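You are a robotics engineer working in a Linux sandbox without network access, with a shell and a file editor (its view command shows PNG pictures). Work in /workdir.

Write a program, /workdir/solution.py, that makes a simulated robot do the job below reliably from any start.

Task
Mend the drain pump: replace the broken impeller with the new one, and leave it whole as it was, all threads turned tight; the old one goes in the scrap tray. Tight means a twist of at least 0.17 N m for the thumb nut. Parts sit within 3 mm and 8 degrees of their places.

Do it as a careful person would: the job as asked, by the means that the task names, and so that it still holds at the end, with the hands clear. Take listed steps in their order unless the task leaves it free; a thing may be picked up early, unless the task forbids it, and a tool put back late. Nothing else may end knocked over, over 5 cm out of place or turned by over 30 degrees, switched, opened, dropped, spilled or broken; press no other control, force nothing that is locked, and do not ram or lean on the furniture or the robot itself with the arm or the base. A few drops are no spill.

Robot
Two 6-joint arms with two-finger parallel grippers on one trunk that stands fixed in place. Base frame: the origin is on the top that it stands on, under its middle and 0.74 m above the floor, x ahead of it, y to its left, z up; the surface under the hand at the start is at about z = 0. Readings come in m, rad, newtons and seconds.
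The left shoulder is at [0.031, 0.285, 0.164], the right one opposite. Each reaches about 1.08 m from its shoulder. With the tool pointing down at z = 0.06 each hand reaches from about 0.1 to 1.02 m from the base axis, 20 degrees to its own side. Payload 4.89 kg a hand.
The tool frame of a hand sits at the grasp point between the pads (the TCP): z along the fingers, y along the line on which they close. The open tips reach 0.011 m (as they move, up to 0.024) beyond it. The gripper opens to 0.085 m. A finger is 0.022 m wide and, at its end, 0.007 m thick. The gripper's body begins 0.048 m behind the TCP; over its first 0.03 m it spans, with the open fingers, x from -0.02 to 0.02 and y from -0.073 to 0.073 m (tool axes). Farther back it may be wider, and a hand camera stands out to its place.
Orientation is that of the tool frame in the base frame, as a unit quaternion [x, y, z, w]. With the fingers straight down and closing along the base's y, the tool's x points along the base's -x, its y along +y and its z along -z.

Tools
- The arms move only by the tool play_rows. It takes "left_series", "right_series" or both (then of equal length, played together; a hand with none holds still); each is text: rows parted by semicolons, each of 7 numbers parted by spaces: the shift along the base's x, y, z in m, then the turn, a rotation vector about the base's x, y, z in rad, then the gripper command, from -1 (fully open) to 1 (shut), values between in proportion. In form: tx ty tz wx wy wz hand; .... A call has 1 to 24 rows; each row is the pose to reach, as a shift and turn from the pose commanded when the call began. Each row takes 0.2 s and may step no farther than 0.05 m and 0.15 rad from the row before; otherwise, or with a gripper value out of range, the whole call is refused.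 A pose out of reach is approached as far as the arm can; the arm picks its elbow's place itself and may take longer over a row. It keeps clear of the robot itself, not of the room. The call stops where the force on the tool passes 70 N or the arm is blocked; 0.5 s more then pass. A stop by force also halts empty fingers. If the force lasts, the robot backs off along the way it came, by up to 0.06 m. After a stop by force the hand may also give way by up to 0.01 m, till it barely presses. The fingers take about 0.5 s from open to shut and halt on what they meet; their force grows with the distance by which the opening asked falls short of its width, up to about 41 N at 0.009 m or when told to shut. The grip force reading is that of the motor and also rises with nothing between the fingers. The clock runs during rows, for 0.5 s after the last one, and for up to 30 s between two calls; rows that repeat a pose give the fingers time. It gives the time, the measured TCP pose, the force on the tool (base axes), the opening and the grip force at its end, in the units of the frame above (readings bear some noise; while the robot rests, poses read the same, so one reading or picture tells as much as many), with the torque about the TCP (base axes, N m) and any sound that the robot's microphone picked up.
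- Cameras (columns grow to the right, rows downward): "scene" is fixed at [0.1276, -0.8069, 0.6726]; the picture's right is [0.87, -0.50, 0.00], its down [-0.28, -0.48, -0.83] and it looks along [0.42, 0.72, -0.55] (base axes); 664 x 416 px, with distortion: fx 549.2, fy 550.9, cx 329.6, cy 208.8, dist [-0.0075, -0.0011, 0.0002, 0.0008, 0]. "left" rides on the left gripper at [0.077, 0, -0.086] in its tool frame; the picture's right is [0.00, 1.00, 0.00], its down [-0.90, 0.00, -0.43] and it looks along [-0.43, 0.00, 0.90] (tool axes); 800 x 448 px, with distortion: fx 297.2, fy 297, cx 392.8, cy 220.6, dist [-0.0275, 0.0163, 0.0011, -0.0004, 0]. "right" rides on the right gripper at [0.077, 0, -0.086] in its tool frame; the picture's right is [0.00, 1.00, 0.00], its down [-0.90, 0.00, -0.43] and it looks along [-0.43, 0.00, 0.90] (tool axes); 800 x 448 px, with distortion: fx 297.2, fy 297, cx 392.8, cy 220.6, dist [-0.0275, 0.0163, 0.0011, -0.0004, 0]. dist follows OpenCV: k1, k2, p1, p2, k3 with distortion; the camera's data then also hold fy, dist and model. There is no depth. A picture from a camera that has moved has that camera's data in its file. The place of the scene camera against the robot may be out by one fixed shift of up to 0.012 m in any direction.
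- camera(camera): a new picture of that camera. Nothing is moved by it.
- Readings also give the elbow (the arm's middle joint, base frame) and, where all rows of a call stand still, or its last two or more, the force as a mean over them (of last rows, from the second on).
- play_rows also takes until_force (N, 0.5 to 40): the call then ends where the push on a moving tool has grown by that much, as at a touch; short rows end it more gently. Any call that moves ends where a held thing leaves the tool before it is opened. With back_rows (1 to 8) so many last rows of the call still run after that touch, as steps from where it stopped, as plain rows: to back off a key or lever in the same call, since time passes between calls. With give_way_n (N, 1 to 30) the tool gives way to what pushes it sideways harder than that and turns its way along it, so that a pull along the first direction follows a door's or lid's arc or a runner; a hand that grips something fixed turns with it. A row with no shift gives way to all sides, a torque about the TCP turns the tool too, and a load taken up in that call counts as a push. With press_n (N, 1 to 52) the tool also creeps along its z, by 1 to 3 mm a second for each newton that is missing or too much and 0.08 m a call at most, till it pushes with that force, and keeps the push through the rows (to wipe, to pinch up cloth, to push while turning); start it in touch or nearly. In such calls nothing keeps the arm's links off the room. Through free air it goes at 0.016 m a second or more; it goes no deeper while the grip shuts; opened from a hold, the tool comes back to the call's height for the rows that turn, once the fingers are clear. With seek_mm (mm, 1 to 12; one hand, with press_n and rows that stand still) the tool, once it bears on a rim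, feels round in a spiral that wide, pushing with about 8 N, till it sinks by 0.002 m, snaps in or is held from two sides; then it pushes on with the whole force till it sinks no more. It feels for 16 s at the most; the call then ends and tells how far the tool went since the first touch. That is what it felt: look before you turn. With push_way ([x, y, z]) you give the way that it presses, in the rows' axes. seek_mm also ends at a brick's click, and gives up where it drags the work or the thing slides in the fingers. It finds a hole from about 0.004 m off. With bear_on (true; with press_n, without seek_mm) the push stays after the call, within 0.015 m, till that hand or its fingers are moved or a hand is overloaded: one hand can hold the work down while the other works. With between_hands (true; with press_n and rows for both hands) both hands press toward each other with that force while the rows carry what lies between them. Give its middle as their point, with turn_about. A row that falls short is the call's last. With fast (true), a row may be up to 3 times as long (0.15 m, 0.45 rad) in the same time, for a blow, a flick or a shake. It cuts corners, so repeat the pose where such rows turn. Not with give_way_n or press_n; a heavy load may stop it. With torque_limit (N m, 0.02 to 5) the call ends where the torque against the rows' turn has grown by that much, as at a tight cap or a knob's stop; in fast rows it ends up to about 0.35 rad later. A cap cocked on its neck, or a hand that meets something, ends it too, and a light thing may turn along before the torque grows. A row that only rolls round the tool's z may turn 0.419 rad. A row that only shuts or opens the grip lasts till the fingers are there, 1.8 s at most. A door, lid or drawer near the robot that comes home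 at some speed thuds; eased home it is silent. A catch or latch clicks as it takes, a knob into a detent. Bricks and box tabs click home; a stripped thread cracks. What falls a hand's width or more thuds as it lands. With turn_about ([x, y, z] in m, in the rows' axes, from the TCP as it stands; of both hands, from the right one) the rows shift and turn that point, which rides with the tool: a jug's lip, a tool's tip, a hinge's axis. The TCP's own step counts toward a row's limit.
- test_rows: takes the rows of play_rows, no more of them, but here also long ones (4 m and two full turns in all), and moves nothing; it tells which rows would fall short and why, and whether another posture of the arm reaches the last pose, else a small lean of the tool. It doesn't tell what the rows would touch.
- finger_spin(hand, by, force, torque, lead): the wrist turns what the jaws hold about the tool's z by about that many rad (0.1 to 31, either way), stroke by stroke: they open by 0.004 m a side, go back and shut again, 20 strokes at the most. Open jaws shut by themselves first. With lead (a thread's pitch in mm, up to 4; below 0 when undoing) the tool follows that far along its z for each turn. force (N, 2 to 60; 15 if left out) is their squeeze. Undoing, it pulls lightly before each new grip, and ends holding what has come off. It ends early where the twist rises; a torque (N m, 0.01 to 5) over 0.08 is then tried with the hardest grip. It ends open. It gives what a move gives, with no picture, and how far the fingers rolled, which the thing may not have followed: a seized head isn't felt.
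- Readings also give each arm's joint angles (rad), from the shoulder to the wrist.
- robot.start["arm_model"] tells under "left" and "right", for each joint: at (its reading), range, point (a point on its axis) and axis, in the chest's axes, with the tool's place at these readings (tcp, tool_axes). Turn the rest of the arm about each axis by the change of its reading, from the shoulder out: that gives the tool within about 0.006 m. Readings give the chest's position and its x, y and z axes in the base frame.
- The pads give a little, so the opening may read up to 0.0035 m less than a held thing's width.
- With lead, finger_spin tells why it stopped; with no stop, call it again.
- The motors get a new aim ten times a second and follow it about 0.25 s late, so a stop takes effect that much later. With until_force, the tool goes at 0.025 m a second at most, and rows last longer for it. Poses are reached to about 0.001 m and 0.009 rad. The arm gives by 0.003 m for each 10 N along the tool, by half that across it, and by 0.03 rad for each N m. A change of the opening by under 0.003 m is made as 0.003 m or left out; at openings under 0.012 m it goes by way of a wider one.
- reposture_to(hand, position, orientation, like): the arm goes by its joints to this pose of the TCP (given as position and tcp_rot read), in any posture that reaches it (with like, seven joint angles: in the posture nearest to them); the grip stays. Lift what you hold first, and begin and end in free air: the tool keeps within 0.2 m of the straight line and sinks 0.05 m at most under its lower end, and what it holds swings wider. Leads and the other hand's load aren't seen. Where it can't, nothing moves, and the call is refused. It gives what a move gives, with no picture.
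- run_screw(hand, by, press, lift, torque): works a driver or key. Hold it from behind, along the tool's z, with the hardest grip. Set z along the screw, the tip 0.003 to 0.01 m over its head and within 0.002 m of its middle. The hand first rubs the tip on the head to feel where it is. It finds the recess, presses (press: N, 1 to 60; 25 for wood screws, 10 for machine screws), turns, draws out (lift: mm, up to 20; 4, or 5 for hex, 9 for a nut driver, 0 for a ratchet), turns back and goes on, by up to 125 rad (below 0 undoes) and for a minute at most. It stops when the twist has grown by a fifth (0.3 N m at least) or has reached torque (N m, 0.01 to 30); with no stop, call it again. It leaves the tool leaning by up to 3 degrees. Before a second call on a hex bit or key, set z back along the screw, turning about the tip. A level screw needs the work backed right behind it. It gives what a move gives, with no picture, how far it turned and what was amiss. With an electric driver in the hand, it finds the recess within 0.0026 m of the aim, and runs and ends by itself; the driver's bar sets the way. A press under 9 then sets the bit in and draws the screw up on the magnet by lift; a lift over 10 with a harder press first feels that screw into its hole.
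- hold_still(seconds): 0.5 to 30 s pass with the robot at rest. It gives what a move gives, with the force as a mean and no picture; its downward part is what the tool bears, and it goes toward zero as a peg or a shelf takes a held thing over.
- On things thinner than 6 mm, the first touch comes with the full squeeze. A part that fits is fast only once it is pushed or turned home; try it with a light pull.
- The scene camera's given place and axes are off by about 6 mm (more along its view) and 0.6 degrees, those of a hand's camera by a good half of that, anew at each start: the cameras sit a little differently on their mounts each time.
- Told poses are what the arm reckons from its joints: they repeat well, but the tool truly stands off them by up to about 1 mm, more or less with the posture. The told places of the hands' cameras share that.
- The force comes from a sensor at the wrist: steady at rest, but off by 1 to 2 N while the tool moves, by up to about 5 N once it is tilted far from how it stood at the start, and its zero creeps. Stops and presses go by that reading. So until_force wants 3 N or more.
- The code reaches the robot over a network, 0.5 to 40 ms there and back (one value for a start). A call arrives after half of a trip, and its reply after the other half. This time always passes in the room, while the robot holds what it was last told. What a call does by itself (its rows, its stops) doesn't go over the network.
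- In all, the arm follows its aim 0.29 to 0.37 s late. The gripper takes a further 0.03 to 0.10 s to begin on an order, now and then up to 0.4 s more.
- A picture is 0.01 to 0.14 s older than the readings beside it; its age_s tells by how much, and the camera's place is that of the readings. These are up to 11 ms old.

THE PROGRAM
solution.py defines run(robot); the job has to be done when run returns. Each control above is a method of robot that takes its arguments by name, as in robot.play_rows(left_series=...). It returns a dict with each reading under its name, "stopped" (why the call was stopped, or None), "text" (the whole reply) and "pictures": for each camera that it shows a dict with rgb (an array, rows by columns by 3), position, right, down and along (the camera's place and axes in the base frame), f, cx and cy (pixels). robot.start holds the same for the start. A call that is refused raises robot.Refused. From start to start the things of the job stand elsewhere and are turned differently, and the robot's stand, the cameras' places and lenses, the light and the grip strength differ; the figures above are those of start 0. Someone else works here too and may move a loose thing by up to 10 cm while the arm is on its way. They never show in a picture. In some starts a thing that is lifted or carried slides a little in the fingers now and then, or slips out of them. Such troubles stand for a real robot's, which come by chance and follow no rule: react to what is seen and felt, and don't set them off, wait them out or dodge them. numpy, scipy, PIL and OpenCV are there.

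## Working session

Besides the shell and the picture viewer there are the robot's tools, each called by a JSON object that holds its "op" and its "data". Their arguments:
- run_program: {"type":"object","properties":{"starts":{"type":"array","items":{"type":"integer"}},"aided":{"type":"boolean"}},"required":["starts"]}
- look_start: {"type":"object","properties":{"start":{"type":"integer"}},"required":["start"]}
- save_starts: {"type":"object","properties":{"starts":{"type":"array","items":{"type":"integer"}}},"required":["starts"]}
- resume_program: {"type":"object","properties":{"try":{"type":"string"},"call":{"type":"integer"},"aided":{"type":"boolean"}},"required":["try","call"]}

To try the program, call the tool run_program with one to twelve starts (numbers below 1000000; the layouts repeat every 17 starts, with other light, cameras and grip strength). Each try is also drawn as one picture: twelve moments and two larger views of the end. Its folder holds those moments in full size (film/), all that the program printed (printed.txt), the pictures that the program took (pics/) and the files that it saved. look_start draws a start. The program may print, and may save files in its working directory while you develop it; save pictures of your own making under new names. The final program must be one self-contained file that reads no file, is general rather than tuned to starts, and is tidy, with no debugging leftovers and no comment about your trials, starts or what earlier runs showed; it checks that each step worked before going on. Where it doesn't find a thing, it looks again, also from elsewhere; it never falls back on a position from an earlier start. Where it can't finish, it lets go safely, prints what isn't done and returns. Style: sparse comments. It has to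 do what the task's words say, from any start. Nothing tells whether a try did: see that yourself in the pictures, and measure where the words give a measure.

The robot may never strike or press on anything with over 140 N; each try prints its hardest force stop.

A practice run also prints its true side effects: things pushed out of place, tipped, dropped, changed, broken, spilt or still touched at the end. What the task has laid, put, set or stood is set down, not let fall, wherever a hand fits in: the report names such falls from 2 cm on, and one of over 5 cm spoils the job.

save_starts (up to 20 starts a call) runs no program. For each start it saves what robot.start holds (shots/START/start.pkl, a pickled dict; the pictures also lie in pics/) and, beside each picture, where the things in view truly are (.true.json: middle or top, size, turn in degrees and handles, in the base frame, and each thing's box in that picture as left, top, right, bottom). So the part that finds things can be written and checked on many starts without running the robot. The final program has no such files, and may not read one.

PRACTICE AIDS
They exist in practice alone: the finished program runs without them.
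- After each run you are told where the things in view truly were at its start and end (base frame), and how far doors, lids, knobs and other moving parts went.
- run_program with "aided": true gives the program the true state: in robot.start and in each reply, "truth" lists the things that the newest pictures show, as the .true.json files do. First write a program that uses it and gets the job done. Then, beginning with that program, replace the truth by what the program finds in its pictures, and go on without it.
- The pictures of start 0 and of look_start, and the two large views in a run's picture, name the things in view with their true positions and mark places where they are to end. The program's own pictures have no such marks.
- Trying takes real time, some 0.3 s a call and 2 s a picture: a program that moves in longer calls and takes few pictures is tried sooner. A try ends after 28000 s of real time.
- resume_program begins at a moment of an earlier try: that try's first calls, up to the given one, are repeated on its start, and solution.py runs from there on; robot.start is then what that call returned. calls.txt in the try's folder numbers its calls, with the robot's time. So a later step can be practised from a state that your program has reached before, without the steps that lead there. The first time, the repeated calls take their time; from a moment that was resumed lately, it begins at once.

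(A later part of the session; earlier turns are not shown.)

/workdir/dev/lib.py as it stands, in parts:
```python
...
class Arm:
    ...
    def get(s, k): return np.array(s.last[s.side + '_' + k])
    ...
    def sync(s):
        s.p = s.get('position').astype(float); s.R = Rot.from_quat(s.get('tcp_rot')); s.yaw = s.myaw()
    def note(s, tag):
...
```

{"op": "run_program", "data": {"starts": [1,2], "aided": true}}

```text
start 1: the program ran to its end; ended at 67 s after 63 calls; force stops 0; side effects: drain pump nut1 is still touched; picture: runs/014_start1/film.png
truly, at the start (base frame, m): pump housing middle [0.376, -0.07, 0.104], turned -90.0 degrees; clamp plate middle [0.394, -0.07, 0.111], turned -90.0 degrees; new impeller middle [0.329, 0.071, 0.022], turned 134.0 degrees; thumb nut middle [0.394, -0.014, 0.117], turned -90.0 degrees; thumb nut middle [0.394, -0.126, 0.117], turned -90.0 degrees; scrap tray top [0.434, -0.29, 0.013], turned -90.0 degrees; scrap tray middle [0.434, -0.29, 0.022], turned -90.0 degrees; pump leaflet middle [0.633, -0.083, 0.133], turned -91.0 degrees; pump motor middle [0.391, -0.07, 0.066], turned -90.0 degrees
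truly, at the end (base frame, m): pump housing middle [0.377, -0.069, 0.105], turned -90.0 degrees; clamp plate middle [0.395, -0.069, 0.112], turned -90.0 degrees; new impeller middle [0.329, 0.071, 0.022], turned 134.0 degrees; thumb nut middle [0.395, -0.013, 0.117], turned -91.0 degrees; thumb nut middle [0.394, -0.125, 0.118], turned 113.0 degrees; broken impeller middle [0.394, -0.069, 0.087], turned -91.0 degrees; scrap tray top [0.434, -0.29, 0.013], turned -90.0 degrees; pump motor middle [0.391, -0.069, 0.067], turned -91.0 degrees; pump board middle [0.364, -0.07, 0.009], turned -90.0 degrees; scrap tray middle [0.434, -0.29, 0.022], turned -90.0 degrees; pump leaflet middle [0.633, -0.083, 0.133], turned -91.0 degrees
140.1 0.05 [0.  0.1 0.2] 0.0248 
   creep 134.3 0.06 [-0.1  0.4  0.1] 0.0248 
   creep 128.6 0.06 [-0.5  0.3  0.3] 0.0248 
   creep 122.9 0.08 [-0.6  0.1  1.2] 0.0248 
   creep 117.3 0.11 [-0.2  0.   0.2] 0.0248 
   creep 111.6 0.11 [-3.3 -2.6  0.9] 0.0248 
    T thumb nut [0.394, -0.014, 0.117] -90.0 0
    T thumb nut [0.394, -0.126, 0.117] -158.0 0
    T pump motor [0.391, -0.07, 0.066] -90.0 0
   creep 105.5 0.11 [ 0.2  0.  -0.3] 0.0248 
   creep 99.9 0.14 [0.1 0.  0.1] 0.0248 
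   creep 94.3 0.12 [ 0.   0.4 -0.2] 0.0248 
   creep 88.9 0.14 [-0.2  0.1  0.3] 0.0248 
   creep 82.9 0.14 [ 0.2  0.4 -0.1] 0.0248 
   creep 77.1 0.16 [ 0.2 -0.1 -0.1] 0.0248 
   creep 71.3 0.16 [-0.1  0.8 -0.2] 0.0248 
   creep 65.7 0.19 [ 0.3  0.4 -0.4] 0.0248 
    T thumb nut [0.394, -0.014, 0.117] -90.0 0
    T thumb nut [0.394, -0.126, 0.117] 157.0 0
    T pump motor [0.391, -0.07, 0.066] -90.0 0
   creep 59.9 0.19 [-0.6  0.2  1.4] 0.0248 
   creep 54.2 0.11 [-0.5  0.5  0.3] 0.0244 
   creep 48.7 0.16 [0.5 0.4 0.1] 0.0241 
   creep 42.9 0.19 [ 0.7  0.6 -0.1] 0.0241 
   creep 37.3 0.25 [-0.2 -0.2  0. ] 0.0241 
   creep 31.5 0.3 [ 0.  -0.3  0. ] 0.0244 
   creep 25.7 0.31 [ 0.1  0.1 -0.3] 0.0244 
   creep 20.2 0.32 [ 0.  -0.4  0.1] 0.0244 
    T thumb nut [0.394, -0.014, 0.117] -90.0 0
    T thumb nut [0.394, -0.126, 0.117] 128.0 0
    T pump motor [0.391, -0.07, 0.066] -90.0 0
   creep 14.5 0.37 [ 0.4  0.6 -0.1] 0.0244 
   creep 8.7 0.31 [ 0.4  0.  -0.2] 0.0244 
   creep 2.7 0.18 [-0.4 -0.2 -0.4] 0.0248 
   creep -3.2 0.12 [ 0.3 -0.2  0. ] 0.0248 
   creep -9.2 -0.01 [ 0.5 -0.1  0.1] 0.0248 
   creep -14.9 0.06 [ 0.  -0.3 -0.2] 0.0244 
   creep -20.1 0.27 [-0.2 -0.2  0.1] 0.0244 
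   creep -25.9 0.23 [-1.7 -2.8  0.1] 0.0248 
    T thumb nut [0.394, -0.014, 0.117] -90.0 0
    T thumb nut [0.394, -0.126, 0.117] 117.0 0
    T pump motor [0.391, -0.07, 0.066] -90.0 0
   creep -31.8 0.2 [-2.1 -1.7 -0.1] 0.0248 
   creep -37.4 0.07 [-0.7  0.1 -1.3] 0.0248 .0]]
   creep -43.6 0.0 [-0.1  1.2 -2.2] 0.0244 .0]]
   creep -49.0 0.12 [-0.9 -0.5 -0.1] 0.0241 .0]]
   creep -54.4 0.2 [-1.8 -0.7 -0.3] 0.0244 .0]]
   creep -60.3 0.23 [-2.3 -0.1 -0.9] 0.0248 .0]]
   creep -66.1 0.16 [-1.2  0.7 -1.2] 0.0248 .0]]
   creep -71.8 0.05 [-0.9  0.9 -1.7] 0.0248 .0]]
    T thumb nut [0.395, -0.013, 0.117] -91.0 1
    T thumb nut [0.393, -0.125, 0.118] 113.0 1
    T pump motor [0.391, -0.069, 0.067] -91.0 1
   creep -77.7 0.03 [-2.5 -2.  -0.5] 0.0244 .0]]
   creep -83.2 0.16 [-1.6  0.1 -0.6] 0.0241 .0]]

start 2: the program ran to its end; ended at 84 s after 39 calls; force stops 0; side effects: drain pump nut1 is still touched; picture: runs/014_start2/film.png
truly, at the start (base frame, m): pump housing middle [0.376, -0.07, 0.104], turned -90.0 degrees; clamp plate middle [0.394, -0.07, 0.111], turned -90.0 degrees; new impeller middle [0.407, 0.197, 0.022], turned 55.0 degrees; thumb nut middle [0.394, -0.014, 0.117], turned -90.0 degrees; thumb nut middle [0.394, -0.126, 0.117], turned -90.0 degrees; scrap tray top [0.396, -0.216, 0.013], turned 173.0 degrees; pump leaflet middle [0.632, -0.101, 0.133], turned -89.0 degrees; pump motor middle [0.391, -0.07, 0.066], turned -90.0 degrees; pump board middle [0.364, -0.07, 0.009], turned -90.0 degrees; scrap tray middle [0.396, -0.216, 0.022], turned 173.0 degrees
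truly, at the end (base frame, m): pump housing middle [0.376, -0.07, 0.104], turned -90.0 degrees; clamp plate middle [0.394, -0.07, 0.112], turned -90.0 degrees; new impeller middle [0.407, 0.197, 0.022], turned 55.0 degrees; thumb nut middle [0.394, -0.014, 0.117], turned -90.0 degrees; thumb nut middle [0.393, -0.126, 0.135], turned 151.0 degrees; scrap tray top [0.396, -0.216, 0.013], turned 173.0 degrees; pump motor middle [0.391, -0.07, 0.066], turned -90.0 degrees; pump board middle [0.364, -0.07, 0.009], turned -90.0 degrees; scrap tray middle [0.396, -0.216, 0.022], turned 173.0 degrees; pump leaflet middle [0.632, -0.101, 0.133], turned -89.0 degrees
lt=[0.3 0.1] F=[ 2.9  0.2 -0.2] M=[-0.07  0.02 -0.03] gap=0.0248 gf=42.8
    T thumb nut [0.394, -0.014, 0.117] -90.0 0
    T thumb nut [0.394, -0.126, 0.119] 90.0 0
    T pump motor [0.391, -0.07, 0.066] -90.0 0
[45.9]   regrip: p=[ 0.3944 -0.1259  0.1389] yaw=-119.9 tilt=[0. 0.] F=[ 1.3 -0.6  0.6] M=[-0.11  0.    0.01] gap=0.0248 gf=42.3
[49.1] turn: p=[ 0.3945 -0.1262  0.1398] yaw=180.1 tilt=[0.1 0. ] F=[ 2.9 -1.   0.3] M=[-0.06  0.   -0.02] gap=0.0248 gf=42.7
    T thumb nut [0.394, -0.014, 0.117] -90.0 0
    T thumb nut [0.394, -0.126, 0.12] 30.0 0
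    T pump motor [0.391, -0.07, 0.066] -90.0 0
[54.1]   regrip: p=[ 0.3942 -0.1259  0.14  ] yaw=-120.2 tilt=[0.1 0.1] F=[ 1.8 -1.3  0.2] M=[-0.08 -0.05  0.  ] gap=0.0248 gf=42.3
[57.4] turn: p=[ 0.3943 -0.1261  0.141 ] yaw=180.0 tilt=[ 0.2 -0.1] F=[ 3.2 -0.6  0.1] M=[-0.07  0.06 -0.03] gap=0.0248 gf=42.8
    T thumb nut [0.394, -0.014, 0.117] -90.0 0
    T thumb nut [0.394, -0.126, 0.121] -30.0 0
    T pump motor [0.391, -0.07, 0.066] -90.0 0
[62.3]   regrip: p=[ 0.3941 -0.126   0.1402] yaw=-120.0 tilt=[-0.   0.3] F=[-1.1 -0.3  1. ] M=[-0.04 -0.06 -0.02] gap=0.0248 gf=42.4
[65.7] turn: p=[ 0.3941 -0.1261  0.141 ] yaw=180.5 tilt=[0.3 0. ] F=[ 2.6 -1.5 -0.2] M=[ 0.   -0.06 -0.03] gap=0.0248 gf=42.6
    T thumb nut [0.394, -0.014, 0.117] -90.0 0
    T thumb nut [0.394, -0.126, 0.122] -89.0 0
    T pump motor [0.391, -0.07, 0.066] -90.0 0
[70.6]   regrip: p=[ 0.394  -0.1257  0.1412] yaw=-119.7 tilt=[-0.1  0.1] F=[ 0.2 -0.6  1.3] M=[ 0.02 -0.06 -0.04] gap=0.0248 gf=43.1
[73.9] turn: p=[ 0.3942 -0.126   0.1421] yaw=180.0 tilt=[0.2 0. ] F=[ 2.5 -1.1  0.5] M=[ 0.01 -0.03 -0.04] gap=0.0248 gf=43.3
    T thumb nut [0.394, -0.014, 0.117] -90.0 0
    T thumb nut [0.394, -0.126, 0.123] -149.0 0
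    T pump motor [0.391, -0.07, 0.066] -90.0 0
[78.8]   regrip: p=[ 0.3937 -0.1256  0.1421] yaw=-120.1 tilt=[ 0.1 -0.1] F=[-0.9  1.3  1. ] M=[-0.12  0.01  0.02] gap=0.0248 gf=43.3
[82.1] turn: p=[ 0.3942 -0.1258  0.1429] yaw=180.1 tilt=[ 0.  -0.2] F=[0.5 0.  0.1] M=[0.   0.07 0.  ] gap=0.0248 gf=42.7
    T thumb nut [0.394, -0.014, 0.117] -90.0 0
    T thumb nut [0.394, -0.126, 0.124] 151.0 0
    T pump motor [0.391, -0.07, 0.066] -90.0 0
[83.9] move: p=[ 0.3935 -0.1259  0.1544] yaw=180.0 tilt=[ 0.  -0.1] F=[ 0.2  1.1 -0.5] M=[-0.15  0.04 -0.01] gap=0.0248 gf=43.0
    >> [('stopped', None)]
    T thumb nut [0.394, -0.014, 0.117] -90.0 0
    T thumb nut [0.393, -0.126, 0.135] 151.0 0
    T pump motor [0.391, -0.07, 0.066] -90.0 0
```

```bash
cd /workdir/runs; ls -d 01[45]*; grep -v "T pump motor" 014*/printed.txt | sed -n '6,$p' | cut -c1-110;  grep "back\|turn\|move\|0.12[5-7]" 015*/printed.txt | sed -n '6,$p'| cut -c1-130
```

```text
014_start1
014_start2
014_start1/printed.txt:[13.0] move: p=[ 0.3937 -0.1263  0.1369] yaw=180.0 tilt=[0.1 0. ] F=[0.2 0.3 0.9] M=[-0
014_start1/printed.txt:   creep 179.0 0.04 [0.2 0.6 0.3] 0.0248 
014_start1/printed.txt:   creep 177.6 0.06 [0.1 0.4 0.1] 0.0248 
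014_start1/printed.txt:   creep 176.4 -0.01 [ 0.1 -0.9  0.7] 0.0248 
014_start1/printed.txt:   creep 175.5 0.01 [-0.2  0.1 -0.1] 0.0248 
014_start1/printed.txt:   creep 174.3 0.07 [0.1 0.9 0.2] 0.0248 
014_start1/printed.txt:   creep 168.8 0.03 [ 0.1 -0.3  0.6] 0.0248 
014_start1/printed.txt:   creep 163.1 0.03 [ 0.8  0.9 -0.1] 0.0248 
014_start1/printed.txt:   creep 157.2 0.06 [ 0.   0.  -0.1] 0.0248 
014_start1/printed.txt:    T thumb nut [0.394, -0.014, 0.117] -90.0 0
014_start1/printed.txt:    T thumb nut [0.394, -0.126, 0.117] -113.0 0
014_start1/printed.txt:   creep 151.4 0.05 [0.2 0.4 0.1] 0.0248 
014_start1/printed.txt:   creep 145.8 0.06 [ 0.2  0.4 -0.3] 0.0248 
014_start1/printed.txt:   creep 140.1 0.05 [0.  0.1 0.2] 0.0248 
014_start1/printed.txt:   creep 134.3 0.06 [-0.1  0.4  0.1] 0.0248 
014_start1/printed.txt:   creep 128.6 0.06 [-0.5  0.3  0.3] 0.0248 
014_start1/printed.txt:   creep 122.9 0.08 [-0.6  0.1  1.2] 0.0248 
014_start1/printed.txt:   creep 117.3 0.11 [-0.2  0.   0.2] 0.0248 
014_start1/printed.txt:   creep 111.6 0.11 [-3.3 -2.6  0.9] 0.0248 
014_start1/printed.txt:    T thumb nut [0.394, -0.014, 0.117] -90.0 0
014_start1/printed.txt:    T thumb nut [0.394, -0.126, 0.117] -158.0 0
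014_start1/printed.txt:   creep 105.5 0.11 [ 0.2  0.  -0.3] 0.0248 
014_start1/printed.txt:   creep 99.9 0.14 [0.1 0.  0.1] 0.0248 
014_start1/printed.txt:   creep 94.3 0.12 [ 0.   0.4 -0.2] 0.0248 
014_start1/printed.txt:   creep 88.9 0.14 [-0.2  0.1  0.3] 0.0248 
014_start1/printed.txt:   creep 82.9 0.14 [ 0.2  0.4 -0.1] 0.0248 
014_start1/printed.txt:   creep 77.1 0.16 [ 0.2 -0.1 -0.1] 0.0248 
014_start1/printed.txt:   creep 71.3 0.16 [-0.1  0.8 -0.2] 0.0248 
014_start1/printed.txt:   creep 65.7 0.19 [ 0.3  0.4 -0.4] 0.0248 
014_start1/printed.txt:    T thumb nut [0.394, -0.014, 0.117] -90.0 0
014_start1/printed.txt:    T thumb nut [0.394, -0.126, 0.117] 157.0 0
014_start1/printed.txt:   creep 59.9 0.19 [-0.6  0.2  1.4] 0.0248 
014_start1/printed.txt:   creep 54.2 0.11 [-0.5  0.5  0.3] 0.0244 
014_start1/printed.txt:   creep 48.7 0.16 [0.5 0.4 0.1] 0.0241 
014_start1/printed.txt:   creep 42.9 0.19 [ 0.7  0.6 -0.1] 0.0241 
014_start1/printed.txt:   creep 37.3 0.25 [-0.2 -0.2  0. ] 0.0241 
014_start1/printed.txt:   creep 31.5 0.3 [ 0.  -0.3  0. ] 0.0244 
014_start1/printed.txt:   creep 25.7 0.31 [ 0.1  0.1 -0.3] 0.0244 
014_start1/printed.txt:   creep 20.2 0.32 [ 0.  -0.4  0.1] 0.0244 
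014_start1/printed.txt:    T thumb nut [0.394, -0.014, 0.117] -90.0 0
014_start1/printed.txt:    T thumb nut [0.394, -0.126, 0.117] 128.0 0
014_start1/printed.txt:   creep 14.5 0.37 [ 0.4  0.6 -0.1] 0.0244 
014_start1/printed.txt:   creep 8.7 0.31 [ 0.4  0.  -0.2] 0.0244 
014_start1/printed.txt:   creep 2.7 0.18 [-0.4 -0.2 -0.4] 0.0248 
014_start1/printed.txt:   creep -3.2 0.12 [ 0.3 -0.2  0. ] 0.0248 
014_start1/printed.txt:   creep -9.2 -0.01 [ 0.5 -0.1  0.1] 0.0248 
014_start1/printed.txt:   creep -14.9 0.06 [ 0.  -0.3 -0.2] 0.0244 
014_start1/printed.txt:   creep -20.1 0.27 [-0.2 -0.2  0.1] 0.0244 
014_start1/printed.txt:   creep -25.9 0.23 [-1.7 -2.8  0.1] 0.0248 
014_start1/printed.txt:    T thumb nut [0.394, -0.014, 0.117] -90.0 0
014_start1/printed.txt:    T thumb nut [0.394, -0.126, 0.117] 117.0 0
014_start1/printed.txt:   creep -31.8 0.2 [-2.1 -1.7 -0.1] 0.0248 
014_start1/printed.txt:   creep -37.4 0.07 [-0.7  0.1 -1.3] 0.0248 .0]]
014_start1/printed.txt:   creep -43.6 0.0 [-0.1  1.2 -2.2] 0.0244 .0]]
014_start1/printed.txt:   creep -49.0 0.12 [-0.9 -0.5 -0.1] 0.0241 .0]]
014_start1/printed.txt:   creep -54.4 0.2 [-1.8 -0.7 -0.3] 0.0244 .0]]
014_start1/printed.txt:   creep -60.3 0.23 [-2.3 -0.1 -0.9] 0.0248 .0]]
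014_start1/printed.txt:   creep -66.1 0.16 [-1.2  0.7 -1.2] 0.0248 .0]]
014_start1/printed.txt:   creep -71.8 0.05 [-0.9  0.9 -1.7] 0.0248 .0]]
014_start1/printed.txt:    T thumb nut [0.395, -0.013, 0.117] -91.0 1
014_start1/printed.txt:    T thumb nut [0.393, -0.125, 0.118] 113.0 1
014_start1/printed.txt:   creep -77.7 0.03 [-2.5 -2.  -0.5] 0.0244 .0]]
014_start1/printed.txt:   creep -83.2 0.16 [-1.6  0.1 -0.6] 0.0241 .0]]
014_start2/printed.txt:[1.3] move: p=[0.5461 0.1275 0.3999] yaw=-0.1 tilt=[-0.  -0.1] F=[ 0.  -0.2 -0.7] M=[ 0
014_start2/printed.txt:[4.2] move: p=[0.3996 0.5003 0.3496] yaw=-0.1 tilt=[ 0.1 -0.3] F=[ 0.1 -0.2  0.1] M=[0.
014_start2/printed.txt:[5.0] move: p=[ 0.6016 -0.3795  0.38  ] yaw=0.0 tilt=[ 0.  -0.1] F=[-0.1 -0.1  0.7] M=[
014_start2/printed.txt:[8.7] move: p=[ 0.393  -0.1254  0.2198] yaw=-120.0 tilt=[-0.1  0.1] F=[0.4 0.2 0.8] M=[
014_start2/printed.txt:[9.9] move: p=[ 0.3938 -0.1258  0.1365] yaw=-119.9 tilt=[0.1 0.1] F=[-0.1  0.   1.3] M=
014_start2/printed.txt:[11.2] move: p=[ 0.3939 -0.126   0.1366] yaw=-119.9 tilt=[0.1 0.1] F=[-0.7 -1.6  1.5] M
014_start2/printed.txt:   back -118.9 -0.03
014_start2/printed.txt:   back -117.7 0.0
014_start2/printed.txt:   back -116.7 0.0
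014_start2/printed.txt:   back -115.3 -0.04
014_start2/printed.txt:   back -114.2 0.04
014_start2/printed.txt:   back -113.3 -0.04
014_start2/printed.txt:   back -111.9 -0.05
014_start2/printed.txt:   back -110.9 0.01
014_start2/printed.txt:[24.6] turn: p=[ 0.394  -0.126   0.1373] yaw=180.0 tilt=[0.2 0. ] F=[0.3 0.5 0.4] M=[-0
014_start2/printed.txt:    T thumb nut [0.394, -0.014, 0.117] -90.0 0
014_start2/printed.txt:    T thumb nut [0.394, -0.126, 0.118] -150.0 0
014_start2/printed.txt:[29.5]   regrip: p=[ 0.3938 -0.126   0.1372] yaw=-119.8 tilt=[-0.1 -0.1] F=[-1.8  0.   
014_start2/printed.txt:[32.8] turn: p=[ 0.3939 -0.1261  0.138 ] yaw=179.9 tilt=[-0.1  0.1] F=[ 0.  -0.5  0.6] 
014_start2/printed.txt:    T thumb nut [0.394, -0.014, 0.117] -90.0 0
014_start2/printed.txt:    T thumb nut [0.394, -0.126, 0.119] 150.0 0
014_start2/printed.txt:[37.7]   regrip: p=[ 0.3939 -0.1255  0.1383] yaw=-120.3 tilt=[-0.1  0.1] F=[-1.7  0.2  
014_start2/printed.txt:[41.0] turn: p=[ 0.3949 -0.1262  0.1389] yaw=180.1 tilt=[0.3 0.1] F=[ 2.9  0.2 -0.2] M=
014_start2/printed.txt:    T thumb nut [0.394, -0.014, 0.117] -90.0 0
014_start2/printed.txt:    T thumb nut [0.394, -0.126, 0.119] 90.0 0
014_start2/printed.txt:[45.9]   regrip: p=[ 0.3944 -0.1259  0.1389] yaw=-119.9 tilt=[0. 0.] F=[ 1.3 -0.6  0.6]
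014_start2/printed.txt:[49.1] turn: p=[ 0.3945 -0.1262  0.1398] yaw=180.1 tilt=[0.1 0. ] F=[ 2.9 -1.   0.3] M=
014_start2/printed.txt:    T thumb nut [0.394, -0.014, 0.117] -90.0 0
014_start2/printed.txt:    T thumb nut [0.394, -0.126, 0.12] 30.0 0
014_start2/printed.txt:[54.1]   regrip: p=[ 0.3942 -0.1259  0.14  ] yaw=-120.2 tilt=[0.1 0.1] F=[ 1.8 -1.3  0.
014_start2/printed.txt:[57.4] turn: p=[ 0.3943 -0.1261  0.141 ] yaw=180.0 tilt=[ 0.2 -0.1] F=[ 3.2 -0.6  0.1] 
014_start2/printed.txt:    T thumb nut [0.394, -0.014, 0.117] -90.0 0
014_start2/printed.txt:    T thumb nut [0.394, -0.126, 0.121] -30.0 0
014_start2/printed.txt:[62.3]   regrip: p=[ 0.3941 -0.126   0.1402] yaw=-120.0 tilt=[-0.   0.3] F=[-1.1 -0.3  
014_start2/printed.txt:[65.7] turn: p=[ 0.3941 -0.1261  0.141 ] yaw=180.5 tilt=[0.3 0. ] F=[ 2.6 -1.5 -0.2] M=
014_start2/printed.txt:    T thumb nut [0.394, -0.014, 0.117] -90.0 0
014_start2/printed.txt:    T thumb nut [0.394, -0.126, 0.122] -89.0 0
014_start2/printed.txt:[70.6]   regrip: p=[ 0.394  -0.1257  0.1412] yaw=-119.7 tilt=[-0.1  0.1] F=[ 0.2 -0.6  
014_start2/printed.txt:[73.9] turn: p=[ 0.3942 -0.126   0.1421] yaw=180.0 tilt=[0.2 0. ] F=[ 2.5 -1.1  0.5] M=
014_start2/printed.txt:    T thumb nut [0.394, -0.014, 0.117] -90.0 0
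014_start2/printed.txt:    T thumb nut [0.394, -0.126, 0.123] -149.0 0
014_start2/printed.txt:[78.8]   regrip: p=[ 0.3937 -0.1256  0.1421] yaw=-120.1 tilt=[ 0.1 -0.1] F=[-0.9  1.3  
014_start2/printed.txt:[82.1] turn: p=[ 0.3942 -0.1258  0.1429] yaw=180.1 tilt=[ 0.  -0.2] F=[0.5 0.  0.1] M=[
014_start2/printed.txt:    T thumb nut [0.394, -0.014, 0.117] -90.0 0
014_start2/printed.txt:    T thumb nut [0.394, -0.126, 0.124] 151.0 0
014_start2/printed.txt:[83.9] move: p=[ 0.3935 -0.1259  0.1544] yaw=180.0 tilt=[ 0.  -0.1] F=[ 0.2  1.1 -0.5] 
014_start2/printed.txt:    >> [('stopped', None)]
014_start2/printed.txt:    T thumb nut [0.394, -0.014, 0.117] -90.0 0
014_start2/printed.txt:    T thumb nut [0.393, -0.126, 0.135] 151.0 0grep: 015*/printed.txt: No such file or directory
```

```bash
mkdir -p /workdir/src && cd /workdir && cat > src/a_head.py <<'EOF'
"""Replace the impeller of the drain pump.

The right hand does the work and finds everything with its own camera, by fitting
solid models of the parts to the edges in its pictures. The left hand holds the motor
down while the old impeller is pulled.
"""
import cv2
import numpy as np
from scipy import ndimage
from scipy.optimize import least_squares
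from scipy.spatial.transform import Rotation

PI = np.pi
MM = 0.001
UP = np.array([0.0, 0.0, 1.0])


def turn_z(angle):
    return Rotation.from_rotvec([0, 0, angle]).as_matrix()


def wrap(angle, period=2 * PI):
    return (angle + period / 2) % period - period / 2


def unit(v):
    return v / np.maximum(np.linalg.norm(v, axis=-1, keepdims=True), 1e-12)


class Pose:
    def __init__(self, p=(0, 0, 0), R=None):
        self.p = np.array(p, float)
        self.R = np.eye(3) if R is None else np.array(R, float)

    def __call__(self, points):
        return np.asarray(points, float) @ self.R.T + self.p

    def __matmul__(self, other):
        return Pose(self(other.p), self.R @ other.R)

    def inverse(self):
        return Pose(-self.p @ self.R, self.R.T)

    def raised(self, dz):
        return Pose(self.p + dz * UP, self.R)

    @property
    def yaw(self):
        return np.arctan2(-self.R[0, 1], self.R[1, 1])

    @property
    def tilt(self):
        return np.arccos(np.clip(self.R[2, 2], -1, 1))


def upright(x, y, z, yaw=0.0):
    return Pose((x, y, z), turn_z(yaw))
EOF
cat > src/b_shapes.py <<'EOF'


# ---------------------------------------------------------------- solid models (sizes in mm)

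def line_samples(a, b, step):
    length = np.linalg.norm(b - a)
    n = max(1, int(length / step))
    share = (np.arange(n)[:, None] + 0.5) / n
    return a + share * (b - a), np.tile((b - a) / length, (n, 1))


def slab(start, way, low, high):
    way = np.where(np.abs(way) < 1e-12, 1e-12, way)
    a, b = (low - start) / way, (high - start) / way
    return np.minimum(a, b), np.maximum(a, b)


class Box:
    def __init__(self, x, y, z, drawn=True):
        self.low, self.high = np.sort(np.array([x, y, z], float).T, axis=0) * MM
        self.drawn = drawn

    def edges(self, eye, step):
        for axis in range(3):
            j, k = (axis + 1) % 3, (axis + 2) % 3
            for u in (self.low[j], self.high[j]):
                for v in (self.low[k], self.high[k]):
                    a, b = self.low.copy(), self.high.copy()
                    a[j], a[k] = b[j], b[k] = u, v
                    yield line_samples(a, b, step)

    def span(self, start, way):
        enter, leave = slab(start, way, self.low, self.high)
        return enter.max(axis=1), leave.min(axis=1)


class Ring:
    """A circle on a face, such as the mouth of a hole."""

    def __init__(self, radius, level, at=(0, 0), axis=2):
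        self.radius, self.levels, self.drawn = radius * MM, [level * MM], True
        self.frame = np.roll(np.eye(3), -(axis + 1), axis=0)
        self.at = np.array(at) * MM

    def edges(self, eye, step):
        n = max(14, int(2 * PI * self.radius / step))
        angle = 2 * PI * np.arange(n) / n
        c, s = np.cos(angle), np.sin(angle)
        for level in self.levels:
            points = np.c_[self.at + self.radius * np.c_[c, s], np.full(n, level)]
            yield points @ self.frame, np.c_[-s, c, np.zeros(n)] @ self.frame

    def span(self, start, way):
        return np.ones(len(start)), np.zeros(len(start))


class Cylinder(Ring):
    def __init__(self, radius, levels, at=(0, 0), axis=2, drawn=True):
        super().__init__(radius, 0, at, axis)
        self.levels, self.drawn = [level * MM for level in levels], drawn

    def edges(self, eye, step):
        yield from super().edges(eye, step)
        offset = (self.frame @ eye)[:2] - self.at
        distance = np.linalg.norm(offset)
        if distance > 1.5 * self.radius:
            for side in (-1, 1):
                angle = np.arctan2(offset[1], offset[0]) + side * np.arccos(self.radius / distance)
                spot = self.at + self.radius * np.array([np.cos(angle), np.sin(angle)])
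                yield line_samples(*(np.r_[spot, level] @ self.frame for level in self.levels), step)

    def span(self, start, way):
        start, way = start @ self.frame.T, way @ self.frame.T
        offset = start[:, :2] - self.at
        a = np.maximum((way[:, :2] ** 2).sum(axis=1), 1e-12)
        b = (offset * way[:, :2]).sum(axis=1)
        root = np.sqrt(np.maximum(b * b - a * ((offset ** 2).sum(axis=1) - self.radius ** 2), 0))
        enter, leave = slab(start[:, 2], way[:, 2], *self.levels)
        return np.maximum(enter, (-b - root) / a), np.minimum(leave, (-b + root) / a)


class Model:
    def __init__(self, *solids):
        self.solids = solids

    def hides(self, points, eye):
        way = unit(eye - points)
        reach = np.linalg.norm(eye - points, axis=1)
        hidden = np.zeros(len(points), bool)
        for solid in self.solids:
            enter, leave = solid.span(points, way)
            hidden |= np.minimum(leave, reach) - np.maximum(enter, 0) > 0.5 * MM
        return hidden

    def edges(self, eye, step):
        pieces = [e for solid in self.solids if solid.drawn for e in solid.edges(eye, step)]
        points, tangents = (np.concatenate(column) for column in zip(*pieces))
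        seen = ~self.hides(points, eye)
        return points[seen], tangents[seen]


SIDES = (-1, 1)
STUD_Y = 56
NUT = Model(Cylinder(7, (0, 4)), Cylinder(12, (4, 16)), Ring(3, 16), Ring(3, 0))
PLATE = Model(Box((-24, 24), (-68, 68), (0, 4)), Ring(17, 4), Ring(17, 0),
              *(Box((22 * s, 24 * s), (-30, 30), (4, 13)) for s in SIDES),
              *(Ring(3.5, z, (0, STUD_Y * s)) for s in SIDES for z in (0, 4)))
HOUSING = Model(Cylinder(36, (0, 34)), Cylinder(16, (34, 66)), Ring(12.5, 66),
                Cylinder(11, (-72, -34), (0, 16), axis=0))
IMPELLER = Model(Cylinder(7.5, (0, 26)), Box((-21, 21), (-1.5, 1.5), (0, 15)),
                 Box((-1.5, 1.5), (-21, 21), (0, 15)))
MOTOR = Model(Box((-56, 50), (-70, 70), (0, 3)), Box((-30, 30), (-30, 30), (3, 52), drawn=False),
              Box((30, 48), (-25, 25), (8, 46), drawn=False),
              Cylinder(42.5, (52, 62), drawn=False), Ring(42.5, 68), Ring(31, 62), Ring(36, 62),
              Box((-10, 10), (-68, 68), (54, 62)), Box((-58, -44), (-16, 16), (54, 80), drawn=False),
              *(Cylinder(5.5, (62, 94), (0, STUD_Y * s), drawn=False) for s in SIDES),
              *(Cylinder(2.5, (94, 114), (0, STUD_Y * s)) for s in SIDES))


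def finger_reach(gap):
    """How far the fingertips stand beyond the tool point at this opening."""
    return np.sqrt(0.0575 ** 2 - (gap / 2 - 0.0055) ** 2) - 0.033


def gripper_model(gap):
    inner, tip = gap / 2 / MM - 0.4, finger_reach(gap) / MM + 1
    solids = [Box((-40, 40), (-45, 45), (-140, -46))]
    for s in SIDES:
        solids += [Box((-12, 12), (inner * s, (inner + 9) * s), (-60, tip)),
                   Box((-15, 15), ((inner + 2) * s, (inner + 17) * s), (-60, tip - 16)),
                   Box((-20, 20), (min(inner, 14) * s, 76 * s), (-80, tip - 46))]
    return Model(*solids)
EOF
cat > src/c_vision.py <<'EOF'


# ---------------------------------------------------------------- pictures

class View:
    """One picture of the hand camera, with the tool's pose and opening when it was taken."""

    def __init__(self, picture, tool, gap, mount):
        self.told = Pose(picture["position"], np.array([picture[k] for k in ("right", "down", "along")]).T)
        self.remount(mount)
        self.focal = np.array([picture["f"], picture.get("fy", picture["f"])])
        self.centre = np.array([picture["cx"], picture["cy"]])
        self.dist = np.array(picture.get("dist", np.zeros(5)), float)
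        self.rgb = cv2.GaussianBlur(picture["rgb"].astype(np.float32), (0, 0), 0.7)
        self.tone = np.log(self.rgb + 25)
        self.tool, self.gripper = tool, (gripper_model(gap), tool)

    def remount(self, mount):
        self.camera = self.told @ Pose(mount[:3], Rotation.from_rotvec(mount[3:]).as_matrix())

    def project(self, points):
        q = (points - self.camera.p) @ self.camera.R
        depth = np.maximum(q[..., 2], 1e-3)
        x, y = np.clip(q[..., 0] / depth, -3, 3), np.clip(q[..., 1] / depth, -3, 3)
        k1, k2, p1, p2, k3 = self.dist
        r2 = x * x + y * y
        radial = 1 + r2 * (k1 + r2 * (k2 + r2 * k3))
        return self.centre + self.focal * np.stack([x * radial + 2 * p1 * x * y + p2 * (r2 + 2 * x * x),
                                                    y * radial + p1 * (r2 + 2 * y * y) + 2 * p2 * x * y], -1)

    def shows(self, points, blockers=()):
        pixels = self.project(points)
        seen = ((pixels > 3) & (pixels < np.array(self.rgb.shape[1::-1]) - 4)).all(axis=1)
        for model, pose in (self.gripper, *blockers):
            back = pose.inverse()
            seen &= ~model.hides(back(points), back(self.camera.p))
        return seen

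    def sample(self, image, pixels):
        grid = np.asarray(pixels, np.float32)
        grid = grid if grid.ndim == 3 else grid[None]
        values = cv2.remap(image, grid[..., 0], grid[..., 1], cv2.INTER_LINEAR, borderMode=cv2.BORDER_REPLICATE)
        return values if np.ndim(pixels) == 3 else values[0]

    def outline(self, model, pose, blockers=(), spacing=3.0):
        """The model's edges that this picture should show: own points, pixels and normals."""
        step = spacing * np.linalg.norm(pose.p - self.camera.p) / self.focal[0]
        points, tangents = model.edges(pose.inverse()(self.camera.p), step)
        pixels = self.project(pose(points))
        along = self.project(pose(points + step * tangents)) - pixels
        keep = self.shows(pose(points), blockers) & (np.linalg.norm(along, axis=1) > 0.25 * spacing)
        return points[keep], pixels[keep], unit(along[keep])[:, ::-1] * [1, -1]

    def edge_offsets(self, pixels, normals, reach):
        """Distance along each normal to the likeliest edge, and that edge's strength (0 to 1)."""
        steps = np.arange(-reach - 1, reach + 1.01, 0.5)
        line = pixels[:, None] + steps[None, :, None] * normals[:, None]
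        beside = normals[:, None, ::-1] * [1, -1]
        profile = sum(self.sample(self.tone, line + k * beside) for k in (-1, 0, 1)) / 3
        slope = np.sqrt(((profile[:, 2:] - profile[:, :-2]) ** 2).mean(axis=2))
        before, here, after = slope[:, :-2], slope[:, 1:-1], slope[:, 2:]
        steps = steps[2:-2]
        strength = np.where((here >= before) & (here > after), here ** 2 / (here ** 2 + 0.03 ** 2), 0)
        best = np.argmax(strength * np.exp(-0.7 * (steps / reach) ** 2), axis=1)
        pick = np.arange(len(best)), best
        bend = np.minimum(before[pick] - 2 * here[pick] + after[pick], -1e-9)
        return steps[best] + np.clip(0.25 * (before[pick] - after[pick]) / bend, -0.25, 0.25), strength[pick]

    def support(self, model, pose, blockers=()):
        """The share of the model's visible edges that the picture bears out."""
        _, pixels, normals = self.outline(model, pose, blockers)
        if len(pixels) < 12:
            return 0.0
        offsets, strength = self.edge_offsets(pixels, normals, 2.0)
        return float(np.mean(strength * np.exp(-(offsets / 1.2) ** 2)))


def fit(views, model, pose, freedom, blockers=(), reaches=(6, 4, 3, 2, 2), axes=None):
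    """Move the pose onto the pictures' edges.

    freedom: the expected error for shifts along and turns about the axes (0 holds one fixed).
    """
    freedom = np.array(freedom, float)
    axes = np.eye(3) if axes is None else axes
    start, change = pose, np.zeros(6)

    def moved(c):
        c = c * freedom
        return Pose(start.p + axes @ c[:3], Rotation.from_rotvec(axes @ c[3:]).as_matrix() @ start.R)

    for reach in reaches:
        rows, wanted, weights = [], [], []
        for view in views:
            points, pixels, normals = view.outline(model, pose, blockers)
            if len(points) < 8:
                continue
            offsets, strength = view.edge_offsets(pixels, normals, reach)
            rows.append(np.stack([((view.project(moved(change + 0.01 * e)(points)) - pixels) * normals).sum(axis=1)
                                  for e in np.eye(6)], axis=1) / 0.01)
            wanted.append(offsets)
            weights.append(strength)
        if not rows:
            break
        rows, wanted, weights = np.concatenate(rows), np.concatenate(wanted), np.concatenate(weights)
        step = np.zeros(6)
        for _ in range(5):
            w = weights / (1 + ((wanted - rows @ step) / (0.3 * reach)) ** 2) ** 2
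            step = np.linalg.solve(rows.T @ (w[:, None] * rows) + np.eye(6), rows.T @ (w * wanted) - change)
        change = change + step
        pose = moved(change)
    return pose
EOF
cat > dev/vt.py <<'EOF'
import sys, pickle, glob
for f in sorted(glob.glob('/workdir/src/[a-d]_*.py')): exec(compile(open(f).read(), f, 'exec'))
def load(f, mount=np.zeros(6), gap=0.085):
    d = pickle.load(open(f, 'rb'))
    v = View(d['pic'], Pose(d['p'], Rotation.from_quat(d['q']).as_matrix()), d.get('gap', gap), mount); v.raw = d['pic']['rgb']; v.d = d
    return v
def draw(v, items, sc=5, box=None, pad=14, blockers=()):
    allp = []
    for m, p in items:
        others = [(a, b) for a, b in items if a is not m or b is not p] + list(blockers)
        allp.append(v.outline(m, p, others, spacing=2.5)[1])
    P = np.concatenate(allp)
    if box is None: box = (*np.maximum(P.min(0) - pad, 0).astype(int), *np.minimum(P.max(0) + pad, v.raw.shape[1::-1]).astype(int))
    l, t, r, b = box
    im = cv2.resize(v.raw[t:b, l:r], None, fx=sc, fy=sc, interpolation=cv2.INTER_CUBIC)
    im = (255 * (im / 255.) ** 0.7).astype(np.uint8)
    for q in P: cv2.circle(im, tuple(np.round((q - [l, t] + 0.5) * sc - 0.5).astype(int)), 1, (0, 255, 0), -1)
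    return im
def sheet(ims, out, width=1600):
    rows, cur, w = [], [], 0
    for i in ims:
        if w + i.shape[1] > width and cur: rows.append(cur); cur, w = [], 0
        cur.append(i); w += i.shape[1]
    rows.append(cur)
    W = max(sum(i.shape[1] for i in r) for r in rows)
    R = []
    for r in rows:
        h = max(i.shape[0] for i in r)
        x = np.concatenate([np.pad(i, ((0, h - i.shape[0]), (0, 0), (0, 0))) for i in r], 1)
        R.append(np.pad(x, ((0, 0), (0, W - x.shape[1]), (0, 0))))
    cv2.imwrite(out, np.concatenate(R)[..., ::-1])
EOF
cat > dev/t1.py <<'EOF'
exec(open('/workdir/dev/vt.py').read())
vs = [load(f'/workdir/runs/002_start0/{n}.pkl') for n in ('over', 'leaf', 'p0', 'p90', 'pm90')]
TOP = Model(Ring(12, 16), Ring(3, 16))
nuts = [upright(0.394, y, 0.109) for y in (-0.126, -0.014)]
obs = []
for v in vs:
    for k, n in enumerate(nuts):
        best = max((fit([v], NUT, Pose(n.p + [dx, dy, 0]), [.004, .004, 0, 0, 0, 0]) for dx in (-.003, 0, .003) for dy in (-.003, 0, .003)), key=lambda p: v.support(NUT, p))
        print(k, (best.p - n.p).round(4), round(v.support(NUT, best), 2))
        obs.append((v, k, v.project(best([0, 0, 0.016]))))
def res(x):
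    r = []
    for v, k, uv in obs:
        v.remount(x[:6]); r += list(v.project(np.r_[x[6 + 2 * k:8 + 2 * k], 0.125]) - uv)
    return np.r_[r, x[:3] / 0.004 * .3, x[3:6] / 0.007 * .3]
s = least_squares(res, np.r_[np.zeros(6), 0.394, -0.126, 0.394, -0.014], x_scale=0.001)
print(s.x.round(5), res(s.x).round(2)); np.save('/workdir/dev/mount0.npy', s.x[:6])
P = lambda z: upright(0.394, -0.07, z)
items = [(NUT, nuts[0]), (NUT, nuts[1]), (PLATE, P(0.105)), (HOUSING, P(0.071)), (MOTOR, P(0.009))]
sheet([draw(vs[2], items, 4), draw(vs[4], items, 3)], '/tmp/a.png', 1900)
EOF
python3 dev/t1.py
```

```text
0 [-0.0001 -0.0019  0.    ] 0.82
1 [-0.0002 -0.0014  0.    ] 0.81
0 [-0.0003 -0.0013  0.    ] 0.57
1 [-0.0003 -0.0008  0.    ] 0.6
0 [-0.0002 -0.0017  0.    ] 0.59
1 [ 0.    -0.001  0.   ] 0.6
0 [0.0012 0.0012 0.    ] 0.63
1 [ 0.001  -0.0028  0.    ] 0.43
0 [-0.0033  0.0034  0.    ] 0.55
1 [-0.0018  0.0003  0.    ] 0.58
[ 0.0012  -0.00136 -0.00104 -0.00979  0.00394 -0.00216  0.39357 -0.12551
  0.39363 -0.01325] [ 0.19 -1.87 -0.32 -1.44  0.59 -0.16 -0.82  0.8   1.5  -0.96 -1.08 -0.96
 -0.01 -0.77 -1.01  2.87  1.57  2.06 -0.48 -0.28  0.09 -0.1  -0.08 -0.42
  0.17 -0.09]
```

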